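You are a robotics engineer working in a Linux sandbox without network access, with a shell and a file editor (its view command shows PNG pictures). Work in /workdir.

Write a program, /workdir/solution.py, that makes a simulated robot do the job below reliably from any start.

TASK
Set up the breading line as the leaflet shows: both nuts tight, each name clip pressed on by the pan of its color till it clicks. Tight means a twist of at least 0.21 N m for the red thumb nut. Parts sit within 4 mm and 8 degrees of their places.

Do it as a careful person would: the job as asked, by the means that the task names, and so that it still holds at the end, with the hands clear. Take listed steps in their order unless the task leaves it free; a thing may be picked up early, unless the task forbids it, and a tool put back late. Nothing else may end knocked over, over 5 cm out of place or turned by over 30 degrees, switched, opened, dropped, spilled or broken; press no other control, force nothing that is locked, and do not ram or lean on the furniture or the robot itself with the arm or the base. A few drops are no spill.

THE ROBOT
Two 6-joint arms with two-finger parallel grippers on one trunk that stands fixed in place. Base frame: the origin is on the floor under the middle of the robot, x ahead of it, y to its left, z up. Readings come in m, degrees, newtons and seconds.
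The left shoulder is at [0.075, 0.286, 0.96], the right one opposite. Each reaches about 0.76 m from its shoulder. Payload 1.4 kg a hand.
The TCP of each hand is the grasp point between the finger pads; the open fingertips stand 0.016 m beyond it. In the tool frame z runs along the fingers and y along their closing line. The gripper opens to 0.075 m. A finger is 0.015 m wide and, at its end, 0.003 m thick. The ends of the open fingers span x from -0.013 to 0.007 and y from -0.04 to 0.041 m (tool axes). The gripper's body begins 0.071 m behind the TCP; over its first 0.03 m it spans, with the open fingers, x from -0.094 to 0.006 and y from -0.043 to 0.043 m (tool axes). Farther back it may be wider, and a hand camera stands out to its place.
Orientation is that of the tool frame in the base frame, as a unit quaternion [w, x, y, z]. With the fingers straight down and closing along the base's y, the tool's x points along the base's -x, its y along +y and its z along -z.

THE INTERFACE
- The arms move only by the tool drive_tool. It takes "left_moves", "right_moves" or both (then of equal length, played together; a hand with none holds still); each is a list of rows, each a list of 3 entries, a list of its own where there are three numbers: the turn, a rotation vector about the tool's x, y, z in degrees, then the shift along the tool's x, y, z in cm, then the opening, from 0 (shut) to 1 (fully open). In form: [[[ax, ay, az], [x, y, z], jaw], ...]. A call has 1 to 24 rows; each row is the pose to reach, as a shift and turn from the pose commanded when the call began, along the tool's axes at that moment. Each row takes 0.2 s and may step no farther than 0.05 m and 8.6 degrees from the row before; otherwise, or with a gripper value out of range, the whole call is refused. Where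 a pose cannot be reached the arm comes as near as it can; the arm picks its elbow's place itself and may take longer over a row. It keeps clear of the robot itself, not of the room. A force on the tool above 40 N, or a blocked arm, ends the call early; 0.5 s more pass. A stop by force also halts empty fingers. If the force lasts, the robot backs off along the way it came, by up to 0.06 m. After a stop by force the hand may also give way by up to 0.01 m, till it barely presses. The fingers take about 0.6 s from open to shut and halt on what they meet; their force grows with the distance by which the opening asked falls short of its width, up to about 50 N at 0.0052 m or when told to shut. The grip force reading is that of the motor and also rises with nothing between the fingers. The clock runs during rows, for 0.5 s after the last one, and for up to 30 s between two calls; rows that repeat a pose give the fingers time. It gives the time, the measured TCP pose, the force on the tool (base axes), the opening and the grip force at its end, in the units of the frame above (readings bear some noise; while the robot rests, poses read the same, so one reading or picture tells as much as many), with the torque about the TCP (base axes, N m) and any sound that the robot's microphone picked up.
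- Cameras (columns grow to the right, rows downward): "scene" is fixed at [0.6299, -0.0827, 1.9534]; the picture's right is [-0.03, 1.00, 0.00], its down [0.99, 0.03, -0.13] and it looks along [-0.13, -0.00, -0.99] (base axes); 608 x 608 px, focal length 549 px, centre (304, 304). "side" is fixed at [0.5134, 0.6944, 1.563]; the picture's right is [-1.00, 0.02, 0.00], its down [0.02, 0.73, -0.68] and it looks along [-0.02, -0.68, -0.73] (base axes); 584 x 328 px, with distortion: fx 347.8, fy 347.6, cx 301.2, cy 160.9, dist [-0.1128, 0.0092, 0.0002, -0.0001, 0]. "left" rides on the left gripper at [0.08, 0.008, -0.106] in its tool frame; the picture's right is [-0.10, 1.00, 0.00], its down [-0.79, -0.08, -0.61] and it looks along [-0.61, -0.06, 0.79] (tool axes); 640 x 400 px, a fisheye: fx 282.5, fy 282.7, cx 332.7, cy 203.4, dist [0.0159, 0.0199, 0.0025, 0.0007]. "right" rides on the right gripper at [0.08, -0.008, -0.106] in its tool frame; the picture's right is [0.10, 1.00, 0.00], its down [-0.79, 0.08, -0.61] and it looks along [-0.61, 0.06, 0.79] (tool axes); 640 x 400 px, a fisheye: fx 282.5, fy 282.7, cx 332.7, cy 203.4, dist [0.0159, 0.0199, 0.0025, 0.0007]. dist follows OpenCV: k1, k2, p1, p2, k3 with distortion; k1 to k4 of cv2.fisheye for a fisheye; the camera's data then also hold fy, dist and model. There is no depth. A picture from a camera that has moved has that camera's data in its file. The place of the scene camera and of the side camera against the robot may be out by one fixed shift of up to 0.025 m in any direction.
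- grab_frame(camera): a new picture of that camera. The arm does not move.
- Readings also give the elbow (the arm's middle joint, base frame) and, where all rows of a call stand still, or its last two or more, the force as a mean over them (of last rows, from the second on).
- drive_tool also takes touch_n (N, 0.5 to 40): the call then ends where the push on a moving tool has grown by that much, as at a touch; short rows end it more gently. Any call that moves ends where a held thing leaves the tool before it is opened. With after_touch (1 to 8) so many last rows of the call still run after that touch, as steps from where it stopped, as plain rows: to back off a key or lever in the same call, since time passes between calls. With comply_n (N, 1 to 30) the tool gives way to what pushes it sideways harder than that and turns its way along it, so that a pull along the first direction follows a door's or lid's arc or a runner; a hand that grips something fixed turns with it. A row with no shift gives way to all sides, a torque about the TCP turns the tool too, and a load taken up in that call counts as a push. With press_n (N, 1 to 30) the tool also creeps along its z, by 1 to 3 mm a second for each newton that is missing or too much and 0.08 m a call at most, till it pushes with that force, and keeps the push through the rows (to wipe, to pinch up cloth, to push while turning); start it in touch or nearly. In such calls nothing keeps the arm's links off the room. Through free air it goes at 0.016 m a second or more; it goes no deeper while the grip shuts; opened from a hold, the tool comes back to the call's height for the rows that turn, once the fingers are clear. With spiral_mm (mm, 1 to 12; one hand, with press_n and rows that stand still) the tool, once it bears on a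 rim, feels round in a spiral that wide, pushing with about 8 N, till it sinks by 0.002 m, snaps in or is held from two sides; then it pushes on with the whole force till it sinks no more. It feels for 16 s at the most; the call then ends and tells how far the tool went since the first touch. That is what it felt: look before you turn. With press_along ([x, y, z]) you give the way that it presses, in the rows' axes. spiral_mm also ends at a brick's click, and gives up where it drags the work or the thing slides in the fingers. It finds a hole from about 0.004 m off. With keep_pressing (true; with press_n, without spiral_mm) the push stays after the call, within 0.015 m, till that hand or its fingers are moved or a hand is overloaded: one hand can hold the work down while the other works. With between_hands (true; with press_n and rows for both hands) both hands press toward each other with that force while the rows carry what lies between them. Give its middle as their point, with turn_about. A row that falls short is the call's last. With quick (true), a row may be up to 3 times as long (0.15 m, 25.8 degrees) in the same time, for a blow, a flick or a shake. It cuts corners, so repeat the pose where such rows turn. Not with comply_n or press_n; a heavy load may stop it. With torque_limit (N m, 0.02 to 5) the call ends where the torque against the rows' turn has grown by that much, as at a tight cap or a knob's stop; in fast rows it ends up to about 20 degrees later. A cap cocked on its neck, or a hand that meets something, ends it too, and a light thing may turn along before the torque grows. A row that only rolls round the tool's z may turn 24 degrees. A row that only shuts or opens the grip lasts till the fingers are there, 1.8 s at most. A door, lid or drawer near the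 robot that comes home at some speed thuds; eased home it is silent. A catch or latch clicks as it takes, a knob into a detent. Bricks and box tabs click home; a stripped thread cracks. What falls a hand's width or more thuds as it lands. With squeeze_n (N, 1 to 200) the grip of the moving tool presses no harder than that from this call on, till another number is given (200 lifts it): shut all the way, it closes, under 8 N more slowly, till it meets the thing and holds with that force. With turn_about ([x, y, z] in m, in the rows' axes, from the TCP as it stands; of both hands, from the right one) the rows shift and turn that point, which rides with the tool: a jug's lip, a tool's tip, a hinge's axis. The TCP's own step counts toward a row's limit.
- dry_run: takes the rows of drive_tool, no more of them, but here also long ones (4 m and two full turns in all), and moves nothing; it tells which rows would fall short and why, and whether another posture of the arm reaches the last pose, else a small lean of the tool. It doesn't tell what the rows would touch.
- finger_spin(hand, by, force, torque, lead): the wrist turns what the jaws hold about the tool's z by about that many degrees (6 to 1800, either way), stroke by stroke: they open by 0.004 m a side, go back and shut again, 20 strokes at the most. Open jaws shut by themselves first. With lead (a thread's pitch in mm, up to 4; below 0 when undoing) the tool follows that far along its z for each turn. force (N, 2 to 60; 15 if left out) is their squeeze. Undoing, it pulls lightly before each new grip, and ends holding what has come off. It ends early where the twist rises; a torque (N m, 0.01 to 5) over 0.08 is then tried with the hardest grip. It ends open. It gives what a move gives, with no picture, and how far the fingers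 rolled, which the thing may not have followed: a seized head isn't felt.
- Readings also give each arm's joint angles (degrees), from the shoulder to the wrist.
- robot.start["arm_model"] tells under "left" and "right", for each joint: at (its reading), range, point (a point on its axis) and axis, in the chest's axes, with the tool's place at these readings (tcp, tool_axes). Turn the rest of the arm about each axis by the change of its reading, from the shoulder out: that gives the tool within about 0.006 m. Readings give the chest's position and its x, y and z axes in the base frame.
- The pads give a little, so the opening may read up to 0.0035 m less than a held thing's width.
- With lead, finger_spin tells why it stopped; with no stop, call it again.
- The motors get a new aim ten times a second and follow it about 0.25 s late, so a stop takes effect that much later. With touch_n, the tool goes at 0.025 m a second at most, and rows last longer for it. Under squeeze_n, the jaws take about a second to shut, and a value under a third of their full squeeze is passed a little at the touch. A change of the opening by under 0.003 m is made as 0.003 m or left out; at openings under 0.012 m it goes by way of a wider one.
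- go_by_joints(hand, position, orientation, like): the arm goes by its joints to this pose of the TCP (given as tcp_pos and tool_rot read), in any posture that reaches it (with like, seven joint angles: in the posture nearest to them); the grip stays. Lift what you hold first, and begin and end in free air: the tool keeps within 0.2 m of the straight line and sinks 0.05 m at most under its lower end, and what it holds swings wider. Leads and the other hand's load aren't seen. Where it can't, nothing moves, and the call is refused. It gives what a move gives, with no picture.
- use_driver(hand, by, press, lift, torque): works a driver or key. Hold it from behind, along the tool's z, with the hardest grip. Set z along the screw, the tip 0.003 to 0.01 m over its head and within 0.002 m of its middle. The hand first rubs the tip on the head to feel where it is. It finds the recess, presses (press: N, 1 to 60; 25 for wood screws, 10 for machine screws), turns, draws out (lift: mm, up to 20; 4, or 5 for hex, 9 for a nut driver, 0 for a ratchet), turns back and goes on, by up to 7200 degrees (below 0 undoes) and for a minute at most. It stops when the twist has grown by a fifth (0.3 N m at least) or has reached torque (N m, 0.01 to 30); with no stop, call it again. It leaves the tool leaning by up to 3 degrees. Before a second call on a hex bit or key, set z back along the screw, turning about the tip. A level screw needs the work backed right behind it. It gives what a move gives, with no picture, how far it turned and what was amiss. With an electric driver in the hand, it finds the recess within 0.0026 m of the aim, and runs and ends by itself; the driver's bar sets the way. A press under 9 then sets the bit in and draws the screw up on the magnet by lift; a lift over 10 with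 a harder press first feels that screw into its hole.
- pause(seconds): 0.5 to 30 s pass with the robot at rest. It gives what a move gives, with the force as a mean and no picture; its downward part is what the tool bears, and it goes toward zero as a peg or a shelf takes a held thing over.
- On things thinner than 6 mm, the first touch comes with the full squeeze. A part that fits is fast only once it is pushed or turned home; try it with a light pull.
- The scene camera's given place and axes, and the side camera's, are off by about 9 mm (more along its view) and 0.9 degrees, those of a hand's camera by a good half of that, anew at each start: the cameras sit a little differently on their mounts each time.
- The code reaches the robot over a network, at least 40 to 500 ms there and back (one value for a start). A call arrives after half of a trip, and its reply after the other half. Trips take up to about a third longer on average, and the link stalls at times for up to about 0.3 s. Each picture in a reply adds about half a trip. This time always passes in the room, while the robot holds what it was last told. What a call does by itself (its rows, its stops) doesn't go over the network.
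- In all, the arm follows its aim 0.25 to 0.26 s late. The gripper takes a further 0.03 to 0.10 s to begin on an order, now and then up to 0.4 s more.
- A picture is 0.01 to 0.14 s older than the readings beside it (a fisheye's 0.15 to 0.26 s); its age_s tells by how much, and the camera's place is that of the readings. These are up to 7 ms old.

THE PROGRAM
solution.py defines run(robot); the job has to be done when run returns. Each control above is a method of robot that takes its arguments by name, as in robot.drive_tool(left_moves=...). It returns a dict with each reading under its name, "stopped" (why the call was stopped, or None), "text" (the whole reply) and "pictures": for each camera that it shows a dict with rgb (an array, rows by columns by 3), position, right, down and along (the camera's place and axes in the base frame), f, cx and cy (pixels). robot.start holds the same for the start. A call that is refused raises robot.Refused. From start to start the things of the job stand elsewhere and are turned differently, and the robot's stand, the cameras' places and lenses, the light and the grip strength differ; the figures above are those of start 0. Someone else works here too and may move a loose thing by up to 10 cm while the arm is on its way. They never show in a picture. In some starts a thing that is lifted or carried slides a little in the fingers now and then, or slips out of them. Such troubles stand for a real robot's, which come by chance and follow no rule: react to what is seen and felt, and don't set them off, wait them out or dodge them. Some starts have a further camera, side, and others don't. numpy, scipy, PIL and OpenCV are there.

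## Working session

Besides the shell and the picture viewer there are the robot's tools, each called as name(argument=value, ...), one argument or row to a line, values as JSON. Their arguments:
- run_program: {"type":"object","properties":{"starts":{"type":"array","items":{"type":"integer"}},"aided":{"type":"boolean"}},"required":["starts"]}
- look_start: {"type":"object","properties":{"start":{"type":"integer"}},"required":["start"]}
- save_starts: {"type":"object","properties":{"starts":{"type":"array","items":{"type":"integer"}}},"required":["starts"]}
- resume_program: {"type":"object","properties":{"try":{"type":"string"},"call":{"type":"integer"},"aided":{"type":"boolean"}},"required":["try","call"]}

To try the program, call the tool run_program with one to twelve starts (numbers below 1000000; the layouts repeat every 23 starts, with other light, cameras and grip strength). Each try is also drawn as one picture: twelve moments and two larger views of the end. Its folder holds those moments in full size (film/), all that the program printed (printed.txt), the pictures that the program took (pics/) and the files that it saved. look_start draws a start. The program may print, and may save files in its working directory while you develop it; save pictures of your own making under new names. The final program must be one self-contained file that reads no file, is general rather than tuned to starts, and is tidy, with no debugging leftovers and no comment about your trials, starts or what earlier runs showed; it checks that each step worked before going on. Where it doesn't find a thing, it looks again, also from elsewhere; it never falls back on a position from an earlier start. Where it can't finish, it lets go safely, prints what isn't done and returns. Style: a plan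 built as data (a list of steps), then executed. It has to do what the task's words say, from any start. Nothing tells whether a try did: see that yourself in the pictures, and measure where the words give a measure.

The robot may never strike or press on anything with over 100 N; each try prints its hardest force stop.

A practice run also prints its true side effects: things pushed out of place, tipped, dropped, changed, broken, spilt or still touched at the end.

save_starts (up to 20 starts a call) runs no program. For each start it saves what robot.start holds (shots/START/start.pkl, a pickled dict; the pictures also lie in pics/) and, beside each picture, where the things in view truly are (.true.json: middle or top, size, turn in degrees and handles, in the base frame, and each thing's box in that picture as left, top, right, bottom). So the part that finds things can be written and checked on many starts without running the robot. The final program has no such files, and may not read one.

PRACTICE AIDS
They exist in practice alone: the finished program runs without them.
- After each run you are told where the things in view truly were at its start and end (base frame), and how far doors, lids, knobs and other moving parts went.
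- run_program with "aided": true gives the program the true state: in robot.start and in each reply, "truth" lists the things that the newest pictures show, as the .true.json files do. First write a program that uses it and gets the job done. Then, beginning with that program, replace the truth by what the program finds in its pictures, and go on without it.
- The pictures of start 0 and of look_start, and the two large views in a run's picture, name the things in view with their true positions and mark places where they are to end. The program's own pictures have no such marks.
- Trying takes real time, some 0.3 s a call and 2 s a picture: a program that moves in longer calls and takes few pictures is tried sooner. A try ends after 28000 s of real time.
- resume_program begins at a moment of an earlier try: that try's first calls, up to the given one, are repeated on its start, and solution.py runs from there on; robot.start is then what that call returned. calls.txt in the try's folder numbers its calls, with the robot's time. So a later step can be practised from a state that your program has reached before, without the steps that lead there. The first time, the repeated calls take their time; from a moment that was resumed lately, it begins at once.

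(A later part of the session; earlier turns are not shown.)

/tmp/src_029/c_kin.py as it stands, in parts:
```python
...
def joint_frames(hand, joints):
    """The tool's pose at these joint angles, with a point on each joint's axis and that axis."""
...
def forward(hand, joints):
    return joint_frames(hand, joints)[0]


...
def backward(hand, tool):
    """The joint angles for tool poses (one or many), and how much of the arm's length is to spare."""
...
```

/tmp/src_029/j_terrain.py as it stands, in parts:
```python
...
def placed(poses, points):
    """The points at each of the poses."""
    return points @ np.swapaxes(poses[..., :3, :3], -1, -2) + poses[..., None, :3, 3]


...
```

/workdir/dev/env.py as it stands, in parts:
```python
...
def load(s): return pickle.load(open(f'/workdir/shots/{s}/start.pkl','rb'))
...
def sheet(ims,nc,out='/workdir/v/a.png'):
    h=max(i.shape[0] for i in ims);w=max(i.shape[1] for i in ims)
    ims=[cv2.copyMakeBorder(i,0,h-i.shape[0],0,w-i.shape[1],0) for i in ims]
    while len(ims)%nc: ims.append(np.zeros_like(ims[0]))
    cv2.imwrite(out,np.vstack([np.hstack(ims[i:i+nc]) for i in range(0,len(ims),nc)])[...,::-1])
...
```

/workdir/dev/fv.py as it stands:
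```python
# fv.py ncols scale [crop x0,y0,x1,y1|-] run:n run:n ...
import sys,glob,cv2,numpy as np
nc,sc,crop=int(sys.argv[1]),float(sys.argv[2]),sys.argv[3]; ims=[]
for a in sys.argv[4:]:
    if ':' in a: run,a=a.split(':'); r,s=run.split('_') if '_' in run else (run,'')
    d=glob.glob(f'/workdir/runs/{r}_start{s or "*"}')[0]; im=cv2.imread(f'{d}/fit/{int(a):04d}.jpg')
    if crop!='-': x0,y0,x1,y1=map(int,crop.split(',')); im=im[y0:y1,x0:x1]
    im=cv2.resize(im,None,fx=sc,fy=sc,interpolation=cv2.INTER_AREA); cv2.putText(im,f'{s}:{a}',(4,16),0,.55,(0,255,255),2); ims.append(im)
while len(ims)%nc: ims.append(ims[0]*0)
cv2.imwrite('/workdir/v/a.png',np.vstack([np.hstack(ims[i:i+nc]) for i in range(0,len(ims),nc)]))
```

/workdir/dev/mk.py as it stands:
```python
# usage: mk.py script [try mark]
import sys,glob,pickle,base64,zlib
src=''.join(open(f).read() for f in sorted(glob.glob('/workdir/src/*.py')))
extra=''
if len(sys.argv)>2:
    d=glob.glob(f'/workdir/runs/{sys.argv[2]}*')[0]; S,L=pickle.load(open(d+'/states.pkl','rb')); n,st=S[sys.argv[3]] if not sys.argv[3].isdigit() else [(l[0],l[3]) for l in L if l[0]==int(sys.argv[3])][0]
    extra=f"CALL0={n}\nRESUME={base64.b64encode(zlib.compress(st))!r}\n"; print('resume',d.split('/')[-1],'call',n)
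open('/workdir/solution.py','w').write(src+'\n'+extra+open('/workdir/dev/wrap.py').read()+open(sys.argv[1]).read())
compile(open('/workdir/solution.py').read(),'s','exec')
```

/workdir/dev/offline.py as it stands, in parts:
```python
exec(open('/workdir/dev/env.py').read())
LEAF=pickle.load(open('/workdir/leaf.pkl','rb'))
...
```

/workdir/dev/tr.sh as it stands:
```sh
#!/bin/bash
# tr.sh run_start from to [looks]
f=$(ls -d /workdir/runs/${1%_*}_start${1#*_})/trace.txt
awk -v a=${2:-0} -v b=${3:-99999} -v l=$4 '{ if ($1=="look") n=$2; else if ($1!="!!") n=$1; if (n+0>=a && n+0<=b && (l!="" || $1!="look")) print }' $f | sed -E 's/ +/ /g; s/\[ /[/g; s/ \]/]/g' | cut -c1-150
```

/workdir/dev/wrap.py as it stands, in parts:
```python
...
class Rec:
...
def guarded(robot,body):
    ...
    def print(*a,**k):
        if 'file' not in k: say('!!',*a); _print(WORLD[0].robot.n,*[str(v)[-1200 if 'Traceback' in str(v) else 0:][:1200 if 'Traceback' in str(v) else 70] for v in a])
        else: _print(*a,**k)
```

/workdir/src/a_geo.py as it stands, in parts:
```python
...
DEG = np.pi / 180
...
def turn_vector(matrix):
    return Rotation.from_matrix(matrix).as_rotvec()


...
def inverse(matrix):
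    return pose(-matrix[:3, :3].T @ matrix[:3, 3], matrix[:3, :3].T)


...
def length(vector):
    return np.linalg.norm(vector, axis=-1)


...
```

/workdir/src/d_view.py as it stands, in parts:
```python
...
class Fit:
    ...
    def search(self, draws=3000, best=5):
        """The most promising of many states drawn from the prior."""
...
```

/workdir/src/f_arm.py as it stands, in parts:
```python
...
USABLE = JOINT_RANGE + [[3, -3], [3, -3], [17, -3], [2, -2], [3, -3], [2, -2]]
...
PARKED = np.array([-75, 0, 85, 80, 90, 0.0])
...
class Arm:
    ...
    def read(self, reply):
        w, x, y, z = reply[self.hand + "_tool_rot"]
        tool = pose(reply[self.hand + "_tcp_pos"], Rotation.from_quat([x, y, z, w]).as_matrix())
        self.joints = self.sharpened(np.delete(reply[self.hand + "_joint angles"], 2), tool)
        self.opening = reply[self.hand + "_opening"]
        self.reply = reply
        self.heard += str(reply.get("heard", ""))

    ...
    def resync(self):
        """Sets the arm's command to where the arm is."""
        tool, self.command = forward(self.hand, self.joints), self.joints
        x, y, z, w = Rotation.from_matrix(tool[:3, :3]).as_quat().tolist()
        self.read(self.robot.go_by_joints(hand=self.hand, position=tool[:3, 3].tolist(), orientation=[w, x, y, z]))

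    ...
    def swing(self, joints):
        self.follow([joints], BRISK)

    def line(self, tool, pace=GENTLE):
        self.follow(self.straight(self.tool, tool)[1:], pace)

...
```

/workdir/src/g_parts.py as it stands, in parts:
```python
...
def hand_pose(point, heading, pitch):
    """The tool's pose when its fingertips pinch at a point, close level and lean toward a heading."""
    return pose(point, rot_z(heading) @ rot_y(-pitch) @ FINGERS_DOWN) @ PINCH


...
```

run_program(
  starts=[0,7,10,14,17,22],
  aided=true,
)

```text
start 0: the program ran to its end; ended at 446 s after 199 calls; force stops 0; side effects: none; picture: runs/035_start0/film.png
truly, at the start (base frame, m): breading frame middle [0.622, -0.059, 0.778], turned -85.0 degrees; white breading pan middle [0.551, 0.264, 0.765], turned -4.0 degrees; yellow breading pan middle [0.782, 0.282, 0.765], turned -137.0 degrees; orange breading pan middle [0.418, 0.253, 0.765], turned -3.0 degrees; sifting grid middle [0.714, -0.337, 0.761], turned -74.0 degrees; draining grid middle [0.561, -0.352, 0.761], turned -6.0 degrees; drip bridge middle [0.476, -0.377, 0.755], turned -169.0 degrees; drip bridge middle [0.413, -0.369, 0.755], turned 0.0 degrees; fork cup middle [0.513, -0.584, 0.782], turned -74.0 degrees; splash guard middle [0.443, -0.05, 0.777], turned -90.0 degrees; starch name clip middle [0.38, -0.099, 0.747], turned 79.0 degrees; egg name clip middle [0.383, 0.05, 0.747], turned -111.0 degrees; crumbs name clip middle [0.382, -0.211, 0.747], turned -8.0 degrees; red thumb nut middle [0.399, 0.135, 0.748], turned 85.0 degrees; red thumb nut middle [0.356, -0.321, 0.748], turned 155.0 degrees
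truly, at the end (base frame, m): breading frame middle [0.539, -0.054, 0.778], turned -73.0 degrees; white breading pan middle [0.551, 0.264, 0.765], turned -4.0 degrees; yellow breading pan middle [0.782, 0.282, 0.765], turned -137.0 degrees; orange breading pan middle [0.418, 0.253, 0.765], turned -3.0 degrees; sifting grid middle [0.714, -0.337, 0.761], turned -74.0 degrees; draining grid middle [0.561, -0.352, 0.761], turned -6.0 degrees; drip bridge middle [0.476, -0.377, 0.755], turned -169.0 degrees; drip bridge middle [0.413, -0.369, 0.755], turned 0.0 degrees; fork cup middle [0.513, -0.584, 0.782], turned -74.0 degrees; splash guard middle [0.625, 0.001, 0.835], turned -73.0 degrees; starch name clip middle [0.38, -0.099, 0.747], turned 79.0 degrees; egg name clip middle [0.402, -0.274, 0.747], turned -179.0 degrees; crumbs name clip middle [0.382, -0.211, 0.747], turned -8.0 degrees; red thumb nut middle [0.399, 0.135, 0.748], turned 85.0 degrees; red thumb nut middle [0.403, -0.25, 0.754], turned -148.0 degrees
191 thumb nuts: the nut 2 is not where it was expected
197 thumb nuts: the nut 1 cannot be reached
198 thumb nuts: the nut 1 cannot be reached
199 NOT DONE thumb nuts

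start 7: the program ran to its end; ended at 903 s after 365 calls; force stops 0; side effects: none; picture: runs/035_start7/film.png
truly, at the start (base frame, m): breading frame middle [0.606, -0.003, 0.778], turned -90.0 degrees; white breading pan middle [0.58, 0.37, 0.765], turned 25.0 degrees; yellow breading pan middle [0.789, 0.279, 0.765], turned 101.0 degrees; orange breading pan middle [0.418, 0.295, 0.765], turned -8.0 degrees; sifting grid middle [0.721, -0.324, 0.761], turned 143.0 degrees; draining grid middle [0.59, -0.322, 0.761], turned 3.0 degrees; drip bridge middle [0.549, -0.501, 0.755], turned 170.0 degrees; drip bridge middle [0.384, -0.323, 0.755], turned 155.0 degrees; fork cup middle [0.474, -0.325, 0.782], turned -48.0 degrees; splash guard middle [0.452, 0.012, 0.777], turned -91.0 degrees; starch name clip middle [0.383, -0.015, 0.747], turned -58.0 degrees; egg name clip middle [0.383, 0.057, 0.747], turned -152.0 degrees; crumbs name clip middle [0.387, -0.177, 0.747], turned -116.0 degrees; red thumb nut middle [0.393, 0.145, 0.748], turned 2.0 degrees; red thumb nut middle [0.454, -0.227, 0.748], turned 22.0 degrees
truly, at the end (base frame, m): breading frame middle [0.552, 0.018, 0.778], turned -84.0 degrees; white breading pan middle [0.536, 0.15, 0.776], turned 96.0 degrees; yellow breading pan middle [0.742, 0.306, 0.765], turned 115.0 degrees; orange breading pan middle [0.559, -0.059, 0.776], turned -83.0 degrees; sifting grid middle [0.721, -0.324, 0.761], turned 143.0 degrees; draining grid middle [0.59, -0.322, 0.761], turned 3.0 degrees; drip bridge middle [0.549, -0.501, 0.755], turned 170.0 degrees; drip bridge middle [0.384, -0.323, 0.755], turned 155.0 degrees; fork cup middle [0.474, -0.325, 0.782], turned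 -48.0 degrees; splash guard middle [0.647, 0.057, 0.835], turned -84.0 degrees; starch name clip middle [0.383, -0.015, 0.747], turned -58.0 degrees; egg name clip middle [0.383, 0.057, 0.747], turned -152.0 degrees; crumbs name clip middle [0.387, -0.177, 0.747], turned -116.0 degrees; red thumb nut middle [0.632, 0.166, 0.819], turned -50.0 degrees; red thumb nut middle [0.657, -0.053, 0.819], turned 27.0 degrees
210 pans: the left arm was stopped: stopped in row 7 (left hand): the held
310 pans: the yellow pan does not go onto its seat
359 pans: the yellow pan is not where it was expected
365 NOT DONE pans

start 10: the program ran to its end; ended at 223 s after 83 calls; force stops 0; side effects: none; picture: runs/035_start10/film.png
truly, at the start (base frame, m): breading frame middle [0.646, -0.106, 0.778], turned 81.0 degrees; white breading pan middle [0.555, 0.244, 0.765], turned -11.0 degrees; yellow breading pan middle [0.758, 0.245, 0.765], turned 62.0 degrees; orange breading pan middle [0.411, 0.248, 0.765], turned 6.0 degrees; sifting grid middle [0.663, -0.406, 0.761], turned 120.0 degrees; draining grid middle [0.694, -0.583, 0.761], turned 79.0 degrees; drip bridge middle [0.507, -0.596, 0.755], turned 26.0 degrees; drip bridge middle [0.41, -0.403, 0.755], turned -30.0 degrees; fork cup middle [0.514, -0.388, 0.782], turned -125.0 degrees; splash guard middle [0.453, -0.116, 0.777], turned -87.0 degrees; starch name clip middle [0.374, -0.048, 0.747], turned -153.0 degrees; egg name clip middle [0.386, 0.032, 0.747], turned 30.0 degrees; crumbs name clip middle [0.382, -0.185, 0.747], turned -64.0 degrees; red thumb nut middle [0.423, 0.091, 0.748], turned -40.0 degrees; red thumb nut middle [0.392, -0.248, 0.748], turned 117.0 degrees
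truly, at the end (base frame, m): breading frame middle [0.557, -0.14, 0.778], turned 88.0 degrees; white breading pan middle [0.555, 0.244, 0.765], turned -11.0 degrees; yellow breading pan middle [0.758, 0.245, 0.765], turned 62.0 degrees; orange breading pan middle [0.411, 0.248, 0.765], turned 6.0 degrees; sifting grid middle [0.663, -0.406, 0.761], turned 120.0 degrees; draining grid middle [0.694, -0.583, 0.761], turned 79.0 degrees; drip bridge middle [0.507, -0.596, 0.755], turned 26.0 degrees; drip bridge middle [0.41, -0.403, 0.755], turned -30.0 degrees; fork cup middle [0.514, -0.388, 0.782], turned -125.0 degrees; splash guard middle [0.529, 0.013, 0.835], turned -6.0 degrees; starch name clip middle [0.374, -0.048, 0.747], turned -153.0 degrees; egg name clip middle [0.386, 0.032, 0.747], turned 30.0 degrees; crumbs name clip middle [0.382, -0.185, 0.747], turned -64.0 degrees; red thumb nut middle [0.423, 0.091, 0.748], turned -40.0 degrees; red thumb nut middle [0.392, -0.248, 0.748], turned 117.0 degrees
75 splash guard: the guard faces the other way
81 splash guard: the guard cannot be reached
82 splash guard: the guard cannot be reached
83 NOT DONE splash guard

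start 14: the program ran to its end; ended at 1534 s after 780 calls; force stops 0; side effects: none; picture: runs/035_start14/film.png
truly, at the start (base frame, m): breading frame middle [0.659, 0.067, 0.778], turned -89.0 degrees; white breading pan middle [0.526, 0.384, 0.765], turned -1.0 degrees; yellow breading pan middle [0.691, 0.444, 0.765], turned 136.0 degrees; orange breading pan middle [0.378, 0.371, 0.765], turned -19.0 degrees; sifting grid middle [0.686, -0.243, 0.761], turned 106.0 degrees; draining grid middle [0.477, -0.219, 0.761], turned -14.0 degrees; drip bridge middle [0.485, -0.494, 0.755], turned 85.0 degrees; drip bridge middle [0.364, -0.281, 0.755], turned -180.0 degrees; fork cup middle [0.548, -0.371, 0.782], turned 174.0 degrees; splash guard middle [0.479, 0.032, 0.777], turned -84.0 degrees; starch name clip middle [0.387, 0.091, 0.747], turned -74.0 degrees; egg name clip middle [0.328, 0.131, 0.747], turned -96.0 degrees; crumbs name clip middle [0.385, 0.019, 0.747], turned 168.0 degrees; red thumb nut middle [0.396, 0.245, 0.748], turned -76.0 degrees; red thumb nut middle [0.321, -0.071, 0.748], turned -38.0 degrees
truly, at the end (base frame, m): breading frame middle [0.492, 0.01, 0.778], turned -89.0 degrees; white breading pan middle [0.489, 0.143, 0.776], turned -90.0 degrees; yellow breading pan middle [0.489, 0.038, 0.776], turned 91.0 degrees; orange breading pan middle [0.492, -0.067, 0.776], turned -89.0 degrees; sifting grid middle [0.493, 0.144, 0.776], turned 91.0 degrees; draining grid middle [0.491, 0.037, 0.776], turned -89.0 degrees; drip bridge middle [0.491, -0.016, 0.805], turned 91.0 degrees; drip bridge middle [0.487, 0.09, 0.805], turned 90.0 degrees; fork cup middle [0.521, -0.15, 0.788], turned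 -153.0 degrees; splash guard middle [0.589, 0.039, 0.835], turned -89.0 degrees; starch name clip middle [0.391, 0.141, 0.805], turned -90.0 degrees; egg name clip middle [0.392, 0.036, 0.805], turned -89.0 degrees; crumbs name clip middle [0.393, -0.069, 0.805], turned -89.0 degrees; red thumb nut middle [0.589, -0.071, 0.819], turned 45.0 degrees; red thumb nut middle [0.586, 0.149, 0.819], turned -82.0 degrees
228 thumb nuts: the nut 2 is not where it was expected
241 thumb nuts: the nut 2 is not where it was expected
528 grids: the sifting grid does not go onto its seat

start 17: the program ran to its end; ended at 405 s after 154 calls; force stops 0; side effects: none; picture: runs/035_start17/film.png
truly, at the start (base frame, m): breading frame middle [0.618, 0.164, 0.778], turned -94.0 degrees; white breading pan middle [0.535, 0.501, 0.765], turned 3.0 degrees; yellow breading pan middle [0.72, 0.497, 0.765], turned -13.0 degrees; orange breading pan middle [0.371, 0.449, 0.765], turned 14.0 degrees; sifting grid middle [0.716, -0.121, 0.761], turned 71.0 degrees; draining grid middle [0.583, -0.198, 0.761], turned -167.0 degrees; drip bridge middle [0.448, -0.168, 0.755], turned -3.0 degrees; drip bridge middle [0.327, -0.184, 0.755], turned -7.0 degrees; fork cup middle [0.417, -0.284, 0.782], turned -74.0 degrees; splash guard middle [0.383, 0.195, 0.777], turned -86.0 degrees; starch name clip middle [0.325, 0.118, 0.747], turned -75.0 degrees; egg name clip middle [0.312, 0.211, 0.747], turned -3.0 degrees; crumbs name clip middle [0.454, 0.06, 0.747], turned -66.0 degrees; red thumb nut middle [0.443, 0.297, 0.748], turned 81.0 degrees; red thumb nut middle [0.376, -0.051, 0.748], turned -138.0 degrees
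truly, at the end (base frame, m): breading frame middle [0.618, 0.164, 0.778], turned -94.0 degrees; white breading pan middle [0.535, 0.501, 0.765], turned 3.0 degrees; yellow breading pan middle [0.72, 0.497, 0.765], turned -13.0 degrees; orange breading pan middle [0.371, 0.449, 0.765], turned 14.0 degrees; sifting grid middle [0.716, -0.121, 0.761], turned 71.0 degrees; draining grid middle [0.583, -0.198, 0.761], turned -167.0 degrees; drip bridge middle [0.448, -0.168, 0.755], turned -3.0 degrees; drip bridge middle [0.327, -0.184, 0.755], turned -7.0 degrees; fork cup middle [0.417, -0.284, 0.782], turned -74.0 degrees; splash guard middle [0.371, 0.193, 0.777], turned -85.0 degrees; starch name clip middle [0.325, 0.118, 0.747], turned -75.0 degrees; egg name clip middle [0.312, 0.211, 0.747], turned -3.0 degrees; crumbs name clip middle [0.366, -0.103, 0.75], turned -23.0 degrees; red thumb nut middle [0.307, 0.029, 0.748], turned -97.0 degrees; red thumb nut middle [0.311, -0.055, 0.748], turned -123.0 degrees
82 frame: the crumbs clip is not where it was expected
91 frame: the guard is not where it was expected
147 frame: the guard is not where it was expected
153 NOT DONE splash guard

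start 22: the program ran to its end; ended at 1412 s after 572 calls; force stops 0; side effects: none; picture: runs/035_start22/film.png
truly, at the start (base frame, m): breading frame middle [0.686, 0.014, 0.778], turned -104.0 degrees; white breading pan middle [0.615, 0.33, 0.765], turned -4.0 degrees; yellow breading pan middle [0.806, 0.342, 0.765], turned 146.0 degrees; orange breading pan middle [0.469, 0.466, 0.765], turned -180.0 degrees; sifting grid middle [0.686, -0.394, 0.761], turned -81.0 degrees; draining grid middle [0.739, -0.267, 0.761], turned 106.0 degrees; drip bridge middle [0.576, -0.259, 0.755], turned -77.0 degrees; drip bridge middle [0.464, -0.318, 0.755], turned 6.0 degrees; fork cup middle [0.541, -0.468, 0.782], turned 77.0 degrees; splash guard middle [0.488, 0.044, 0.777], turned -91.0 degrees; starch name clip middle [0.416, 0.056, 0.747], turned -101.0 degrees; egg name clip middle [0.414, 0.126, 0.747], turned -90.0 degrees; crumbs name clip middle [0.416, -0.073, 0.747], turned -138.0 degrees; red thumb nut middle [0.471, 0.237, 0.748], turned -91.0 degrees; red thumb nut middle [0.486, -0.17, 0.748], turned 58.0 degrees
truly, at the end (base frame, m): breading frame middle [0.542, 0.0, 0.778], turned -86.0 degrees; white breading pan middle [0.53, 0.133, 0.776], turned -86.0 degrees; yellow breading pan middle [0.538, 0.025, 0.802], turned 94.0 degrees; orange breading pan middle [0.547, -0.079, 0.776], turned 94.0 degrees; sifting grid middle [0.686, -0.394, 0.761], turned -81.0 degrees; draining grid middle [0.739, -0.267, 0.761], turned 106.0 degrees; drip bridge middle [0.576, -0.259, 0.755], turned -77.0 degrees; drip bridge middle [0.464, -0.318, 0.755], turned 6.0 degrees; fork cup middle [0.541, -0.468, 0.782], turned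 77.0 degrees; splash guard middle [0.636, 0.034, 0.835], turned -86.0 degrees; starch name clip middle [0.517, 0.315, 0.747], turned 89.0 degrees; egg name clip middle [0.444, 0.314, 0.747], turned -1.0 degrees; crumbs name clip middle [0.602, -0.313, 0.747], turned 179.0 degrees; red thumb nut middle [0.627, 0.144, 0.819], turned -86.0 degrees; red thumb nut middle [0.644, -0.075, 0.819], turned 155.0 degrees
48 frame: the egg clip is not where it was expected
217 splash guard: the fingers did not close on the guard
564 pans: the yellow pan does not go onto its seat
564 the yellow pan cannot be put down the way it is held
570 pans: the yellow pan cannot be reached
571 pans: the yellow pan cannot be reached
572 NOT DONE pans
```

```bash
cd /workdir; dev/tr.sh 035_0 150 200 l | cut -c1-130 | tail -22; echo; dev/tr.sh 035_17 55 150 | cut -c1-130;  echo; dev/tr.sh 035_10 21 80 | cut -c1-130
```

```text
 look 181 [-0.7 -0.7 -0.1 -0.1 0.1 -0.1] frame 0.51/363 nut 2 0.75/46
 181 403s carry_over -> nut 2 (110.1 98.0 z79.9 yaw59.9 tilt1.1) 0.75/46 TRUE(112 95 z80 yaw-144 tilt5)
 look 183 [0.3 0.6 -0.2 -0.2 0.1 0.2] frame 0.48/362 nut 2 0.74/46
 look 183 slide nut 2 (108.7 99.5 z74.5 yaw60.5 tilt0.4) 0.74/46 TRUE(112 95 z74 yaw-143 tilt5)
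 look 185 [0. 0.3 0. -0.1 0.1 0.2] frame 0.48/362 nut 2 0.75/46
 look 185 slide nut 2 (108.6 99.8 z74.5 yaw60.6 tilt0.4) 0.75/46 TRUE(112 95 z74 yaw-143 tilt5)
 look 187 [0.4 -1.5 -0. -0.1 0.1 -0.1] frame 0.48/361 nut 2 0.73/46
 187 411s feel_in -> True legs 2 nut 2 (108.5 100.2 z74.5 yaw60.4 tilt0.3) 0.73/46 TRUE(112 95 z75 yaw-144 tilt4)
 187 411s let_go nut 2 (108.5 100.2 z74.5 yaw60.4 tilt0.3) 0.73/46 TRUE(112 95 z75 yaw-144 tilt4)
 look 191 [-0.6 -2.9 -0.7 -0.2 0. -0.6] frame 0.62/246 nut 2 0.25/58
 191 417s let_go -> nut 2 (102.3 89.9 z58.1 yaw59.9 tilt1.6) 0.25/58 TRUE(175 -186 z-4 yaw-75 tilt90)
!! thumb nuts: the nut 2 is not where it was expected
 191 417s recover 
 197 432s recover -> 0.87 0.86 0.80 0.80 0.75 0.78 0.77 0.84 0.33 0.68 0.92 0.95
!! thumb nuts: the nut 1 cannot be reached
 197 432s recover 
 198 432s recover -> 0.87 0.86 0.80 0.80 0.75 0.78 0.77 0.84 0.34 0.68 0.92 0.95
!! thumb nuts: the nut 1 cannot be reached
 198 432s recover 
 199 432s recover -> 0.87 0.86 0.81 0.80 0.75 0.78 0.77 0.84 0.26 0.68 0.92 0.96
!! NOT DONE thumb nuts
 199 432s end

 77 199s carry_over -> crumbs clip (303.8 -272.0 z47.4 yaw-177.0 tilt6.6) 0.90/65 TRUE(304 -271 z42 yaw4 tilt6)
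 78 203s let_go crumbs clip (303.8 -272.0 z47.4 yaw-177.0 tilt6.6) 0.90/65 TRUE(276 -274 z27 yaw5 tilt3)
 82 209s let_go -> crumbs clip (276.6 -275.8 z1.2 yaw-175.5 tilt0.3) 0.00/0 TRUE(311 -231 z0 yaw71 tilt90)
!! frame: the crumbs clip is not where it was expected
 82 209s recover 
 88 219s recover -> 0.86 0.87 0.86 0.89 0.75 0.76 0.83 0.83 0.90 0.87 0.71 0.70 0.95 0.77
 88 219s move guard left p35 h3 t0 cost 7.9 spot 0.61 0.14 0.80
!! frame: the guard is not where it was expected
 91 236s recover 
 96 244s recover -> 0.85 0.87 0.86 0.89 0.75 0.76 0.83 0.83 0.90 0.87 0.71 0.70 0.95 0.77
 96 244s move nut 2 right p0 h10 t0 cost 5.6 spot 0.31 -0.06 0.74
 111 286s pick -> open 26.2 off [-0.7 0.2 -1.8 0.1 -0. -0.] 0.78/36
 115 293s carry_over -> nut 2 (265.8 -290.2 z12.7 yaw108.2 tilt0.2) 0.81/36 TRUE(267 -290 z13 yaw-29 tilt0)
 116 295s let_go nut 2 (265.8 -290.2 z12.7 yaw108.2 tilt0.2) 0.81/36 TRUE(267 -289 z0 yaw-29 tilt0)
 120 301s let_go -> nut 2 (265.9 -289.5 z-0.3 yaw107.9 tilt0.5) 0.79/56 TRUE(267 -289 z0 yaw-29 tilt0)
 120 301s move guard left p35 h3 t0 cost 9.8 spot 0.62 0.24 0.80
!! frame: the guard is not where it was expected
 147 380s recover 

 21 78s move guard left p35 h1 t0 cost 8.1 spot 0.62 0.04 0.80
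 34 111s pick -> open 3.6 off [-0.8 0.2 1.3 0. -0.4 0.] 0.76/126
 39 123s carry_over -> guard (173.5 60.9 z69.8 yaw-90.5 tilt0.6) 0.69/126 TRUE(176 61 z69 yaw-90 tilt0)
 40 126s let_go guard (173.5 60.9 z69.8 yaw-90.5 tilt0.6) 0.69/126 TRUE(176 59 z58 yaw-90 tilt0)
 44 131s let_go -> guard (174.7 58.1 z58.1 yaw-90.0 tilt0.1) 0.65/162 TRUE(176 59 z58 yaw-90 tilt0)
 44 131s tow_frame right p35 h7 from 0.650 -0.142 80 to 0.554 -0.174 87
 73 190s tow_frame -> 0.564 -0.174 86.8 0.76 TRUE 0.558 -0.168 88
 73 190s move guard right p35 h3 t0 cost 1.3 seat
!! splash guard: the guard faces the other way
 75 196s recover 
```

```bash
cd /workdir; dev/tr.sh 035_0 135 180 | cut -c1-120 | tail -3; dev/tr.sh 035_17 40 77 l | cut -c1-110 | tail -9; dev/tr.sh 035_17 89 147 l | grep "guard 0" | cut -c1-90; python dev/fv.py 3 0.62 300,200,1000,720 035_0:181 035_17:77 91 147 035_10:75 035_22:48
```

```text
 159 350s let_go -> guard (1.4 97.6 z58.5 yaw-0.2 tilt0.1) 0.69/138 TRUE(0 100 z58 yaw0 tilt0)
 159 350s move nut 2 right p50 h4 t0 cost 6.2 seat
 172 384s pick -> open 26.6 off [-0.8 -1.5 0.2 3.8 -1.8 -0.] 0.63/46
 look 47 [-0.9 0.5 -1.3 0.1 -0.3 -0.2] frame 0.60/300 crumbs clip 0.69/78
 look 50 [-0.1 0.7 -0.7 0.1 -0.1 0.] frame 0.64/276 crumbs clip 0.80/63
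 50 144s pick -> open 51.3 off [0.1 -0.3 -0.2 0.5 0.1 0.1] 0.80/63
 look 52 [3.6 3.2 -2.5 0.8 -0.4 0.8] frame 0.60/251 crumbs clip 0.89/63
 look 58 [0.6 1. -1.4 0.4 -0.3 0.1] frame 0.66/192 crumbs clip 0.83/57
 look 64 [2.3 1.4 -0.2 0.3 -0.8 0.3] frame 0.59/177 crumbs clip 0.82/46
 look 70 [0.3 2.3 -2.4 0.7 -0.2 -0.] frame 0.60/193 crumbs clip 0.90/62
 look 77 [-2.8 -0.3 -3. 0.5 -0.2 -0.5] frame 0.61/308 crumbs clip 0.90/65
 77 199s carry_over -> crumbs clip (303.8 -272.0 z47.4 yaw-177.0 tilt6.6) 0.90/65 TRUE(304 -271 z42 yaw4 tilt6
 look 91 [-1.1 -5. -3.5 -2.4 -0.7 0.1] frame 0.76/219 guard 0.00/0
 look 125 [-6.2 1.6 -3. -0.7 0.7 0.3] frame 0.57/620 guard 0.73/194
 look 137 [2.9 1.2 3.4 -0.1 -0.5 0.2] frame 0.68/523 guard 0.70/140
 look 147 [0.8 -0. 2.7 -0.2 -0.3 0.4] frame 0.66/488 guard 0.10/150
```

View /workdir/v/a.png

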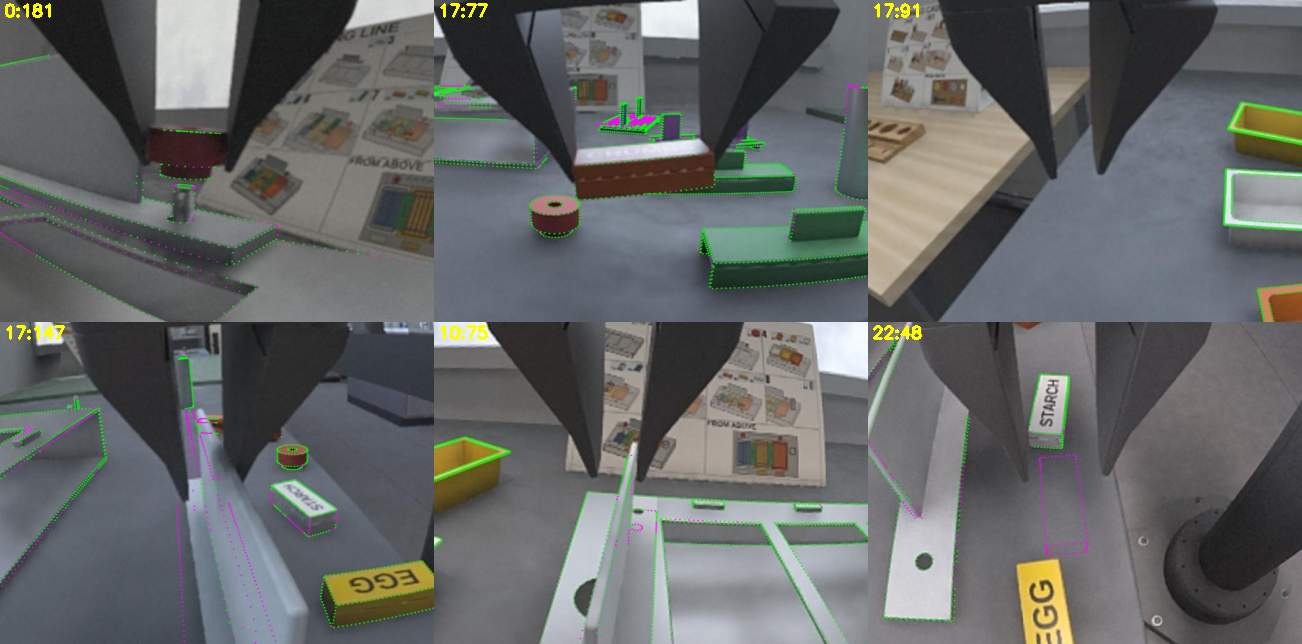

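```bash
cd /workdir; cat > dev/fl.py <<'E'
# fl.py run from to : follow notes
import pickle,sys,glob,numpy as np
np.set_printoptions(suppress=True,precision=0,linewidth=200)
r,s=sys.argv[1].split('_'); st,log=pickle.load(open(glob.glob(f'/workdir/runs/{r}_start{s}')[0]+'/log.pkl','rb')); last=None
for n,k,d in log:
    if d and 'text' in d and n!='grab_frame': last=d
    if n=='note' and k[0]=='follow' and int(sys.argv[2])<=k[2]<=int(sys.argv[3]):
        extra=[l[:110] for l in last['text'].split('\n') if not l.startswith(('left_','right_','time','chest','stops')) and 'allow a turn' not in l]
        print(k[2],k[1][0],k[4],'miss',(k[5]-k[4]).round(1).tolist(),np.array(last[k[1]+'_tcp_pos']).round(2).tolist(),*extra)
E
python dev/fl.py 035_17 51 58; python dev/fl.py 035_17 75 77; python dev/fl.py 035_17 89 91;  python dev/fl.py 035_17 121 130 | head -8;  python dev/fl.py 035_17 144 147
```

```text
51 l [ 63.  36. 110.  13. 122.  59.] miss [-2.7, -1.7, -2.0, 3.7, 0.0, -0.0] [0.32, -0.05, 0.79] left hand out of reach, approached as far as the arm can: row 9 (row 9: the arm would meet the robot's body; s
53 l [ 64.  38. 110.  11. 122.  59.] miss [-3.5, -3.1, -1.8, 5.5, 0.4, -0.6] [0.32, -0.04, 0.79] left hand out of reach, approached as far as the arm can: row 3 (row 3: the arm would meet the robot's body; s
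54 l [ 64.  38. 108.  13. 122.  60.] miss [-3.8, -3.2, -0.0, 3.3, 0.1, -1.0] [0.32, -0.04, 0.79] left hand out of reach, approached as far as the arm can: row 5 (row 5: the arm would meet the robot's body; s
55 l [ 64.  38. 108.  14. 122.  60.] miss [-4.3, -2.2, 0.0, 3.4, -0.0, -0.4] [0.32, -0.03, 0.78] left hand out of reach, approached as far as the arm can: row 5 (row 5: the arm would meet the robot's body; s
56 l [ 64.  38. 108.  13. 122.  60.] miss [-4.7, -0.8, 0.1, 3.4, 0.1, 0.3] [0.32, -0.03, 0.77] left hand out of reach, approached as far as the arm can: row 6 (row 6: the arm would meet the robot's body; s
57 l [ 64.  38. 110.  12. 122.  60.] miss [-5.6, 0.0, 0.0, 5.0, -0.0, 0.3] [0.32, -0.02, 0.76] left hand out of reach, approached as far as the arm can: row 6 (row 6: the arm would meet the robot's body; s
75 l [ 63.  37. 110.  11. 121.  60.] miss [0.6, -0.8, -8.1, 1.0, 0.4, 0.8] [0.32, -0.11, 0.81] left hand out of reach, approached as far as the arm can: row 16 (row 16: the arm would meet the robot's body;
76 l [ 63.  37. 110.  12. 121.  60.] miss [-0.1, -0.8, -6.8, 1.5, 0.6, 0.9] [0.32, -0.09, 0.81] left hand out of reach, approached as far as the arm can: row 10 (row 10: the arm would meet the robot's body;
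90 l [  5.  20. 119.  34.  52. -75.] miss [-60.8, -4.2, -38.6, 21.8, 31.1, 52.1] [0.3, 0.65, 1.01]
122 r [-75.   0.  85.  80.  90.   0.] miss [0.1, -0.5, -0.0, 0.2, -0.1, -0.0] [0.13, -0.57, 1.06]
124 l [  5.  17. 115.  42.  54. -76.] miss [-19.3, 16.5, -11.2, -7.5, -9.3, -7.3] [0.47, 0.31, 0.82]
127 l [  6.  19. 117.  35.  53. -75.] miss [-12.5, 13.5, -10.0, 2.4, -6.9, -7.9] [0.44, 0.26, 0.81]
129 l [  4.  20. 118.  36.  52. -78.] miss [-7.2, 8.0, -7.8, 2.7, -3.1, -4.8] [0.42, 0.24, 0.83]
130 l [  5.  20. 117.  36.  52. -77.] miss [-5.1, 6.3, -5.8, 3.2, -1.9, -5.2] [0.41, 0.23, 0.83]
144 l [  6.  22. 121.  28.  52. -75.] miss [-0.3, -0.9, 0.0, 0.9, -0.2, -0.6] [0.38, 0.2, 0.82]
145 l [  6.  22. 121.  28.  52. -75.] miss [-0.3, -1.0, 0.0, 0.9, -0.0, -0.5] [0.38, 0.2, 0.82]
146 l [  6.  22. 121.  28.  52. -75.] miss [-0.3, -0.6, -0.0, 0.5, 0.0, -0.2] [0.39, 0.2, 0.81]
```

```bash
cd /workdir; python - <<'E'
import pickle,glob,re,collections,numpy as np
for f in sorted(glob.glob('runs/029_*/log.pkl')+glob.glob('runs/035_*/log.pkl')):
    st,log=pickle.load(open(f,'rb')); log=[l for l in log if l[0]!='note']; C=collections.defaultdict(list)
    for i,(n,k,d) in enumerate(log):
        if n=='grab_frame': continue
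        for l in d['text'].split('\n'):
            if not l.startswith(('left_','right_','time','chest','stops','heard')) and 'allow a turn' not in l:
                C[re.sub(r'[\d.]+','#',l)[:230]].append(i+1)
    for k,v in C.items(): print(f[5:-8],len(v),v[:3],k.replace('out of reach, approached as far as the arm can','OOR')[:170])
E
```

```text
029_start0 1 [208] stopped in row # (left hand): the force on the tool passed its limit at # N (the readings are from after the stop); the commanded pose is now the measured one
029_start10 3 [404, 445, 447] stopped in row # (right hand): the arm was blocked; the commanded pose is now the measured one
029_start10 2 [411, 624] stopped in row # (right hand): the arm was blocked (hand on something outside); the commanded pose is now the measured one
029_start10 2 [496, 584] stopped in row # (right hand): the force on the tool passed its limit at # N (the readings are from after the stop); the commanded pose is now the measured one
029_start17 34 [56, 58, 59] left hand OOR: row # (row #: the arm would meet the robot's body; short by # m and # degrees)
029_start17 1 [320] stopped in row # (left hand): the held thing left the tool; the commanded pose is now the measured one
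029_start17 3 [352, 375, 384] stopped in row # (left hand): the force on the tool passed its limit at # N (the readings are from after the stop); the commanded pose is now the measured one
029_start17 14 [356, 357, 359] left hand OOR: row # (row #: joint # at its end (# is at the shoulder); short by # m and # degrees)
029_start17 1 [386] left hand OOR: row # (row #: joint #, # at its end (# is at the shoulder); short by # m and # degrees)
029_start17 1 [400] left hand OOR: row # (row #: the arm can't take that pose from this posture; short by # m and # degrees)
029_start22 1 [377] stopped in row # (left hand): the force on the tool passed its limit at # N (the readings are from after the stop); the commanded pose is now the measured one
035_start17 23 [51, 53, 54] left hand OOR: row # (row #: the arm would meet the robot's body; short by # m and # degrees)
035_start17 5 [85, 86, 89] left hand OOR: row # (row #: joint # at its end (# is at the shoulder); short by # m and # degrees)
035_start7 1 [209] stopped in row # (left hand): the held thing left the tool; the commanded pose is now the measured one
```

```bash
cd /workdir; cat > dev/x3.py <<'E'
def body(world):
    R=np.random.default_rng(1); out=[]; arm=world.arms[0]; r=world.robot.r
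    for a in world.arms: a.resync()
    world.arms[1].swing(PARKED); arm.swing(np.array([20,10,95,60,90,0.])); o=inverse(forward('left',arm.command))
    while len(out)<1200:
        T=hand_pose((R.uniform(.2,.46),R.uniform(-.3,.45),R.uniform(.75,.95)),R.uniform(-130,130),R.uniform(-25,72)); q,sp=backward('left',T)
        if sp<.004 or (q<USABLE[:,0]).any() or (q>USABLE[:,1]).any(): continue
        P=joint_frames('left',q)[1]
        if min(length(P[3:,:2]))>0.33 and q[0]<60: continue
        rows=[]
        for k in (1,2,3,4):
            s=o@forward('left',arm.command+(q-arm.command)*k/4); rows.append([(turn_vector(s[:3,:3])/DEG).tolist(),(s[:3,3]*100).tolist(),0.5])
        try: out.append((q,r.dry_run(left_moves=rows)['text']))
        except r.Refused as e: out.append((q,'REF '+str(e)))
    _pk.dump(out,open('dry.pkl','wb'))
def run(robot): guarded(robot,body)
E
python dev/mk.py dev/x3.py
```

```text
(no output)
```

run_program(
  starts=[0],
)

```text
start 0: the program ran to its end; ended at 222 s after 1205 calls; force stops 0; side effects: none; picture: runs/036_start0/film.png
truly, at the start (base frame, m): breading frame middle [0.622, -0.059, 0.778], turned -85.0 degrees; white breading pan middle [0.551, 0.264, 0.765], turned -4.0 degrees; yellow breading pan middle [0.782, 0.282, 0.765], turned -137.0 degrees; orange breading pan middle [0.418, 0.253, 0.765], turned -3.0 degrees; sifting grid middle [0.714, -0.337, 0.761], turned -74.0 degrees; draining grid middle [0.561, -0.352, 0.761], turned -6.0 degrees; drip bridge middle [0.476, -0.377, 0.755], turned -169.0 degrees; drip bridge middle [0.413, -0.369, 0.755], turned 0.0 degrees; fork cup middle [0.513, -0.584, 0.782], turned -74.0 degrees; splash guard middle [0.443, -0.05, 0.777],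 turned -90.0 degrees; starch name clip middle [0.38, -0.099, 0.747], turned 79.0 degrees; egg name clip middle [0.383, 0.05, 0.747], turned -111.0 degrees; crumbs name clip middle [0.382, -0.211, 0.747], turned -8.0 degrees; red thumb nut middle [0.399, 0.135, 0.748], turned 85.0 degrees; red thumb nut middle [0.356, -0.321, 0.748], turned 155.0 degrees
truly, at the end (base frame, m): breading frame middle [0.622, -0.059, 0.778], turned -85.0 degrees; white breading pan middle [0.551, 0.264, 0.765], turned -4.0 degrees; yellow breading pan middle [0.782, 0.282, 0.765], turned -137.0 degrees; orange breading pan middle [0.418, 0.253, 0.765], turned -3.0 degrees; sifting grid middle [0.714, -0.337, 0.761], turned -74.0 degrees; draining grid middle [0.561, -0.352, 0.761], turned -6.0 degrees; drip bridge middle [0.476, -0.377, 0.755], turned -169.0 degrees; drip bridge middle [0.413, -0.369, 0.755], turned 0.0 degrees; fork cup middle [0.513, -0.584, 0.782], turned -74.0 degrees; splash guard middle [0.443, -0.05, 0.777], turned -90.0 degrees; starch name clip middle [0.38, -0.099, 0.747], turned 79.0 degrees; egg name clip middle [0.383, 0.05, 0.747], turned -111.0 degrees; crumbs name clip middle [0.382, -0.211, 0.747], turned -8.0 degrees; red thumb nut middle [0.399, 0.135, 0.748], turned 85.0 degrees; red thumb nut middle [0.356, -0.321, 0.748], turned 155.0 degrees
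```

```bash
cd /workdir; export OMP_NUM_THREADS=1; cat > /tmp/a.py <<'E'
exec(open('/workdir/dev/env.py').read())
import re
D=pickle.load(open('/workdir/runs/036_start0/dry.pkl','rb'))
C=collections.Counter(re.sub(r'-?[\d.]+','#',t)[:200] for q,t in D)
for k,v in C.most_common(4): print(v,repr(k))
Q=np.array([q for q,t in D]); bad=np.array([bool(re.search(r"row 4: the arm would meet",t)) or ('meet' in t and bool(re.search(r'row.* 4\b',t.split('(')[0]))) for q,t in D]); print(bad.sum(),sum('meet' in t for q,t in D))
bad=np.array(['meet' in t for q,t in D])
F=[joint_frames('left',q) for q in Q]; J4=np.array([f[1][3] for f in F]); W=np.array([f[1][4] for f in F]); EL=np.array([f[1][2] for f in F])
import matplotlib; matplotlib.use('agg'); import matplotlib.pyplot as plt
fig,ax=plt.subplots(1,4,figsize=(14,3.8)); c=np.where(bad,'r','g')
ax[0].scatter(J4[:,0],J4[:,1],c=c,s=6); ax[0].set_title('J4 xy'); ax[1].scatter(W[:,0],W[:,1],c=c,s=6); ax[1].set_title('wrist xy')
ax[2].scatter(length(J4[:,:2]),J4[:,2],c=c,s=6); ax[2].set_title('J4 r z'); ax[3].scatter(Q[:,0],Q[:,1],c=c,s=6); ax[3].set_title('q1 q2'); plt.tight_layout(); plt.savefig('/workdir/v/a.png',dpi=90)
E
python /tmp/a.py
```

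```text
1001 'every row is in reach'
145 "left hand would fall short: row # (row #: the arm would meet the robot's body; short by # m and # degrees; no clear posture reaches the last pose from here; it does with the tool turned by [#, #, #] d"
27 "left hand would fall short: row # (row #: the arm would meet the robot's body; short by # m and # degrees; no clear posture reaches the last pose from here)"
15 "left hand would fall short: row #, # (row #: the arm would meet the robot's body; short by # m and # degrees; no clear posture reaches the last pose from here; it does with the tool turned by [#, #, #"
199 199Traceback (most recent call last):
  File "/tmp/a.py", line 9, in <module>
    import matplotlib; matplotlib.use('agg'); import matplotlib.pyplot as plt
    ^^^^^^^^^^^^^^^^^
ModuleNotFoundError: No module named 'matplotlib'
```

View /workdir/v/a.png

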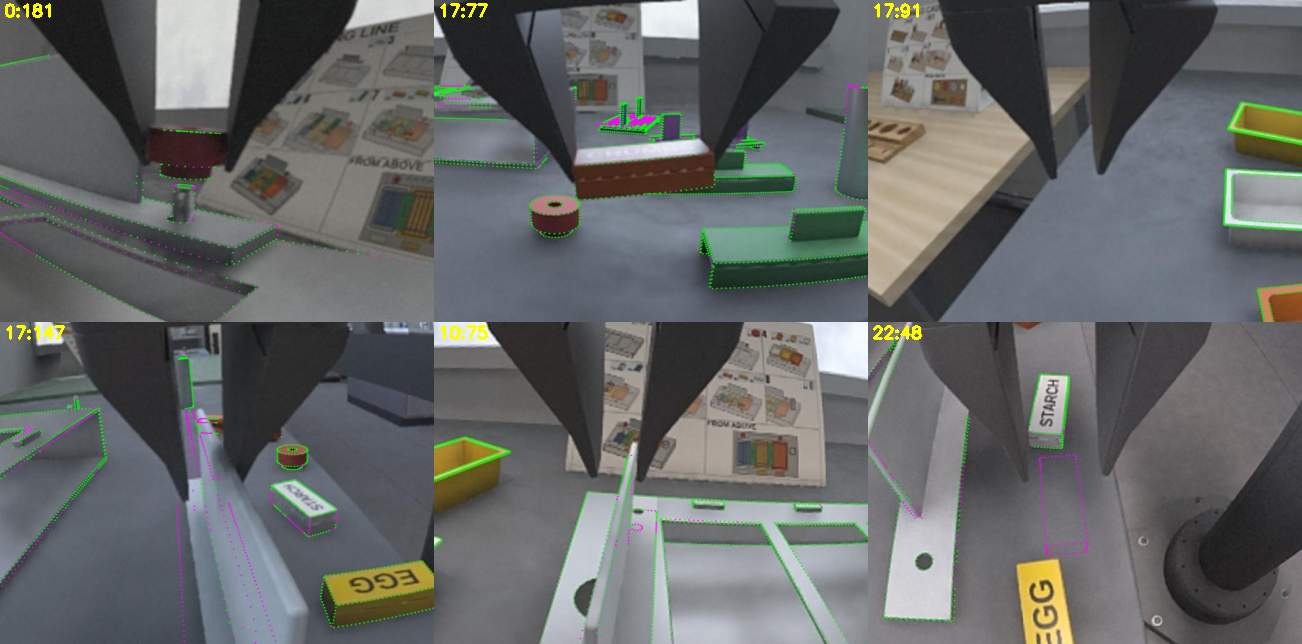

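```bash
cd /workdir; export OMP_NUM_THREADS=1; cat > /tmp/a.py <<'E'
exec(open('/workdir/dev/env.py').read())
D=pickle.load(open('/workdir/runs/036_start0/dry.pkl','rb')); Q=np.array([q for q,t in D]); bad=np.array(['meet' in t for q,t in D])
F=[joint_frames('left',q) for q in Q]; T=np.array([f[0] for f in F])
P=dict(J4=np.array([f[1][3] for f in F]),W=np.array([f[1][4] for f in F]),cam=placed(T,np.array([[.08,0,-.106]]))[:,0],palm=placed(T,np.array([[-.044,0,-.085]]))[:,0])
ims=[]
for k,p in P.items():
    im=np.zeros((330,330,3),'u1')
    for (x,y,z),b in zip(p,bad): cv2.circle(im,(int(x*800),int((1.15-z)*800)),2,(255,60,60) if b else (60,220,60),-1)
    for v in (.1,.2,.3): cv2.line(im,(int(v*800),0),(int(v*800),329),(90,90,90))
    for v in (.8,.9,1.,1.1): cv2.line(im,(0,int((1.15-v)*800)),(329,int((1.15-v)*800)),(90,90,90))
    cv2.putText(im,k,(4,16),0,.5,(255,255,255)); ims.append(im)
sheet(ims,4)
E
python /tmp/a.py
```

```text
(no output)
```

View /workdir/v/a.png

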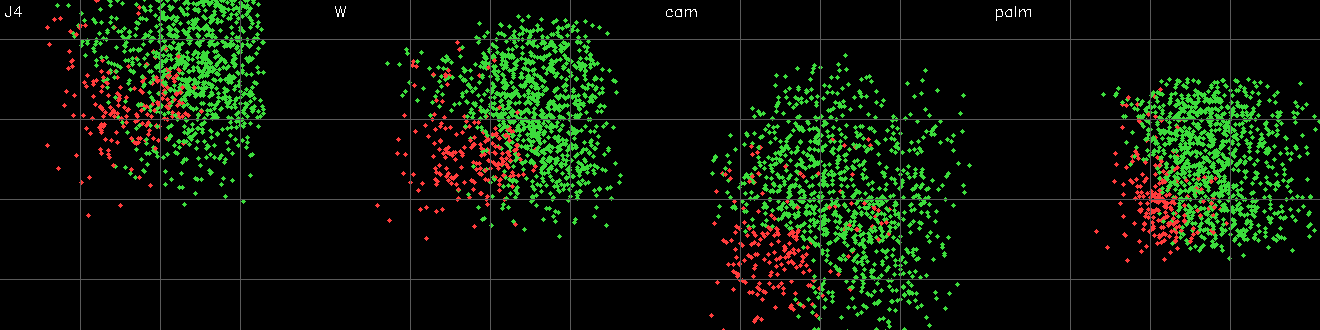

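```bash
cd /workdir; export OMP_NUM_THREADS=1; cat >> /tmp/a.py <<'E'
from scipy.optimize import minimize
def room(v):
    x0,z0,mx=v[0],v[1],v[6]
    d=[length(np.maximum(p[:,[0,2]]-(x0,z0),0))-r for p,r in zip(P.values(),v[2:6])]
    return np.min(d+[length(P['J4'][:,:2])-mx],0)
loss=lambda v:np.logaddexp(0,np.where(bad,1,-1)*room(v)/.004).clip(0,6).sum()
best=min((minimize(loss,[x,z,.08,.08,.03,.04,.1],method='Nelder-Mead',options=dict(maxiter=4000,adaptive=True)) for x in(.13,.16) for z in(.92,.96)),key=lambda r:r.fun)
np.set_printoptions(precision=3); print(best.x,best.fun); r=room(best.x)
for m in(0,.005,.01,.02): print(m,'missed',(bad&(r>m)).sum(),'false',(~bad&(r<m)).sum())
for i in np.flatnonzero(bad&(r>.01))[:8]: print(Q[i].round(),r[i].round(3),P['J4'][i],P['W'][i],P['cam'][i])
E
python /tmp/a.py
```

```text
[ 0.164  0.855  0.056 -0.103  0.015  0.076  0.019] 188.21518456949553
0 missed 34 false 21
0.005 missed 27 false 30
0.01 missed 20 false 48
0.02 missed 17 false 116
[-26. -67. 170.  21.  77.  -9.] 0.016 [0.086 0.313 1.064] [0.14  0.34  1.023] [0.123 0.337 0.886]
[ 40. -76. 158.  47. 110.  15.] 0.063 [0.06  0.3   1.116] [0.103 0.264 1.068] [0.078 0.27  0.933]
[ 38. -63. 168.  26. 111.  18.] 0.019 [0.089 0.277 1.073] [0.133 0.243 1.024] [0.105 0.248 0.89 ]
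[-40. -67. 156.  55.  48. -43.] 0.062 [0.075 0.313 1.127] [0.108 0.341 1.067] [0.082 0.349 0.932]
[  9. -61. 158.  45. 143.  46.] 0.05 [0.099 0.294 1.116] [0.144 0.287 1.057] [0.141 0.282 0.92 ]
[ 14. -67. 166.  26.  98.   6.] 0.038 [0.087 0.293 1.086] [0.147 0.279 1.044] [0.128 0.28  0.908]
[ 37. -63. 160.  39. 104.  14.] 0.056 [0.088 0.279 1.11 ] [0.13  0.248 1.057] [0.088 0.26  0.926]
[ 14. -35. 147.  43.  87.  -6.] 0.088 [0.174 0.271 1.141] [0.205 0.263 1.074] [0.125 0.293 0.966]
```

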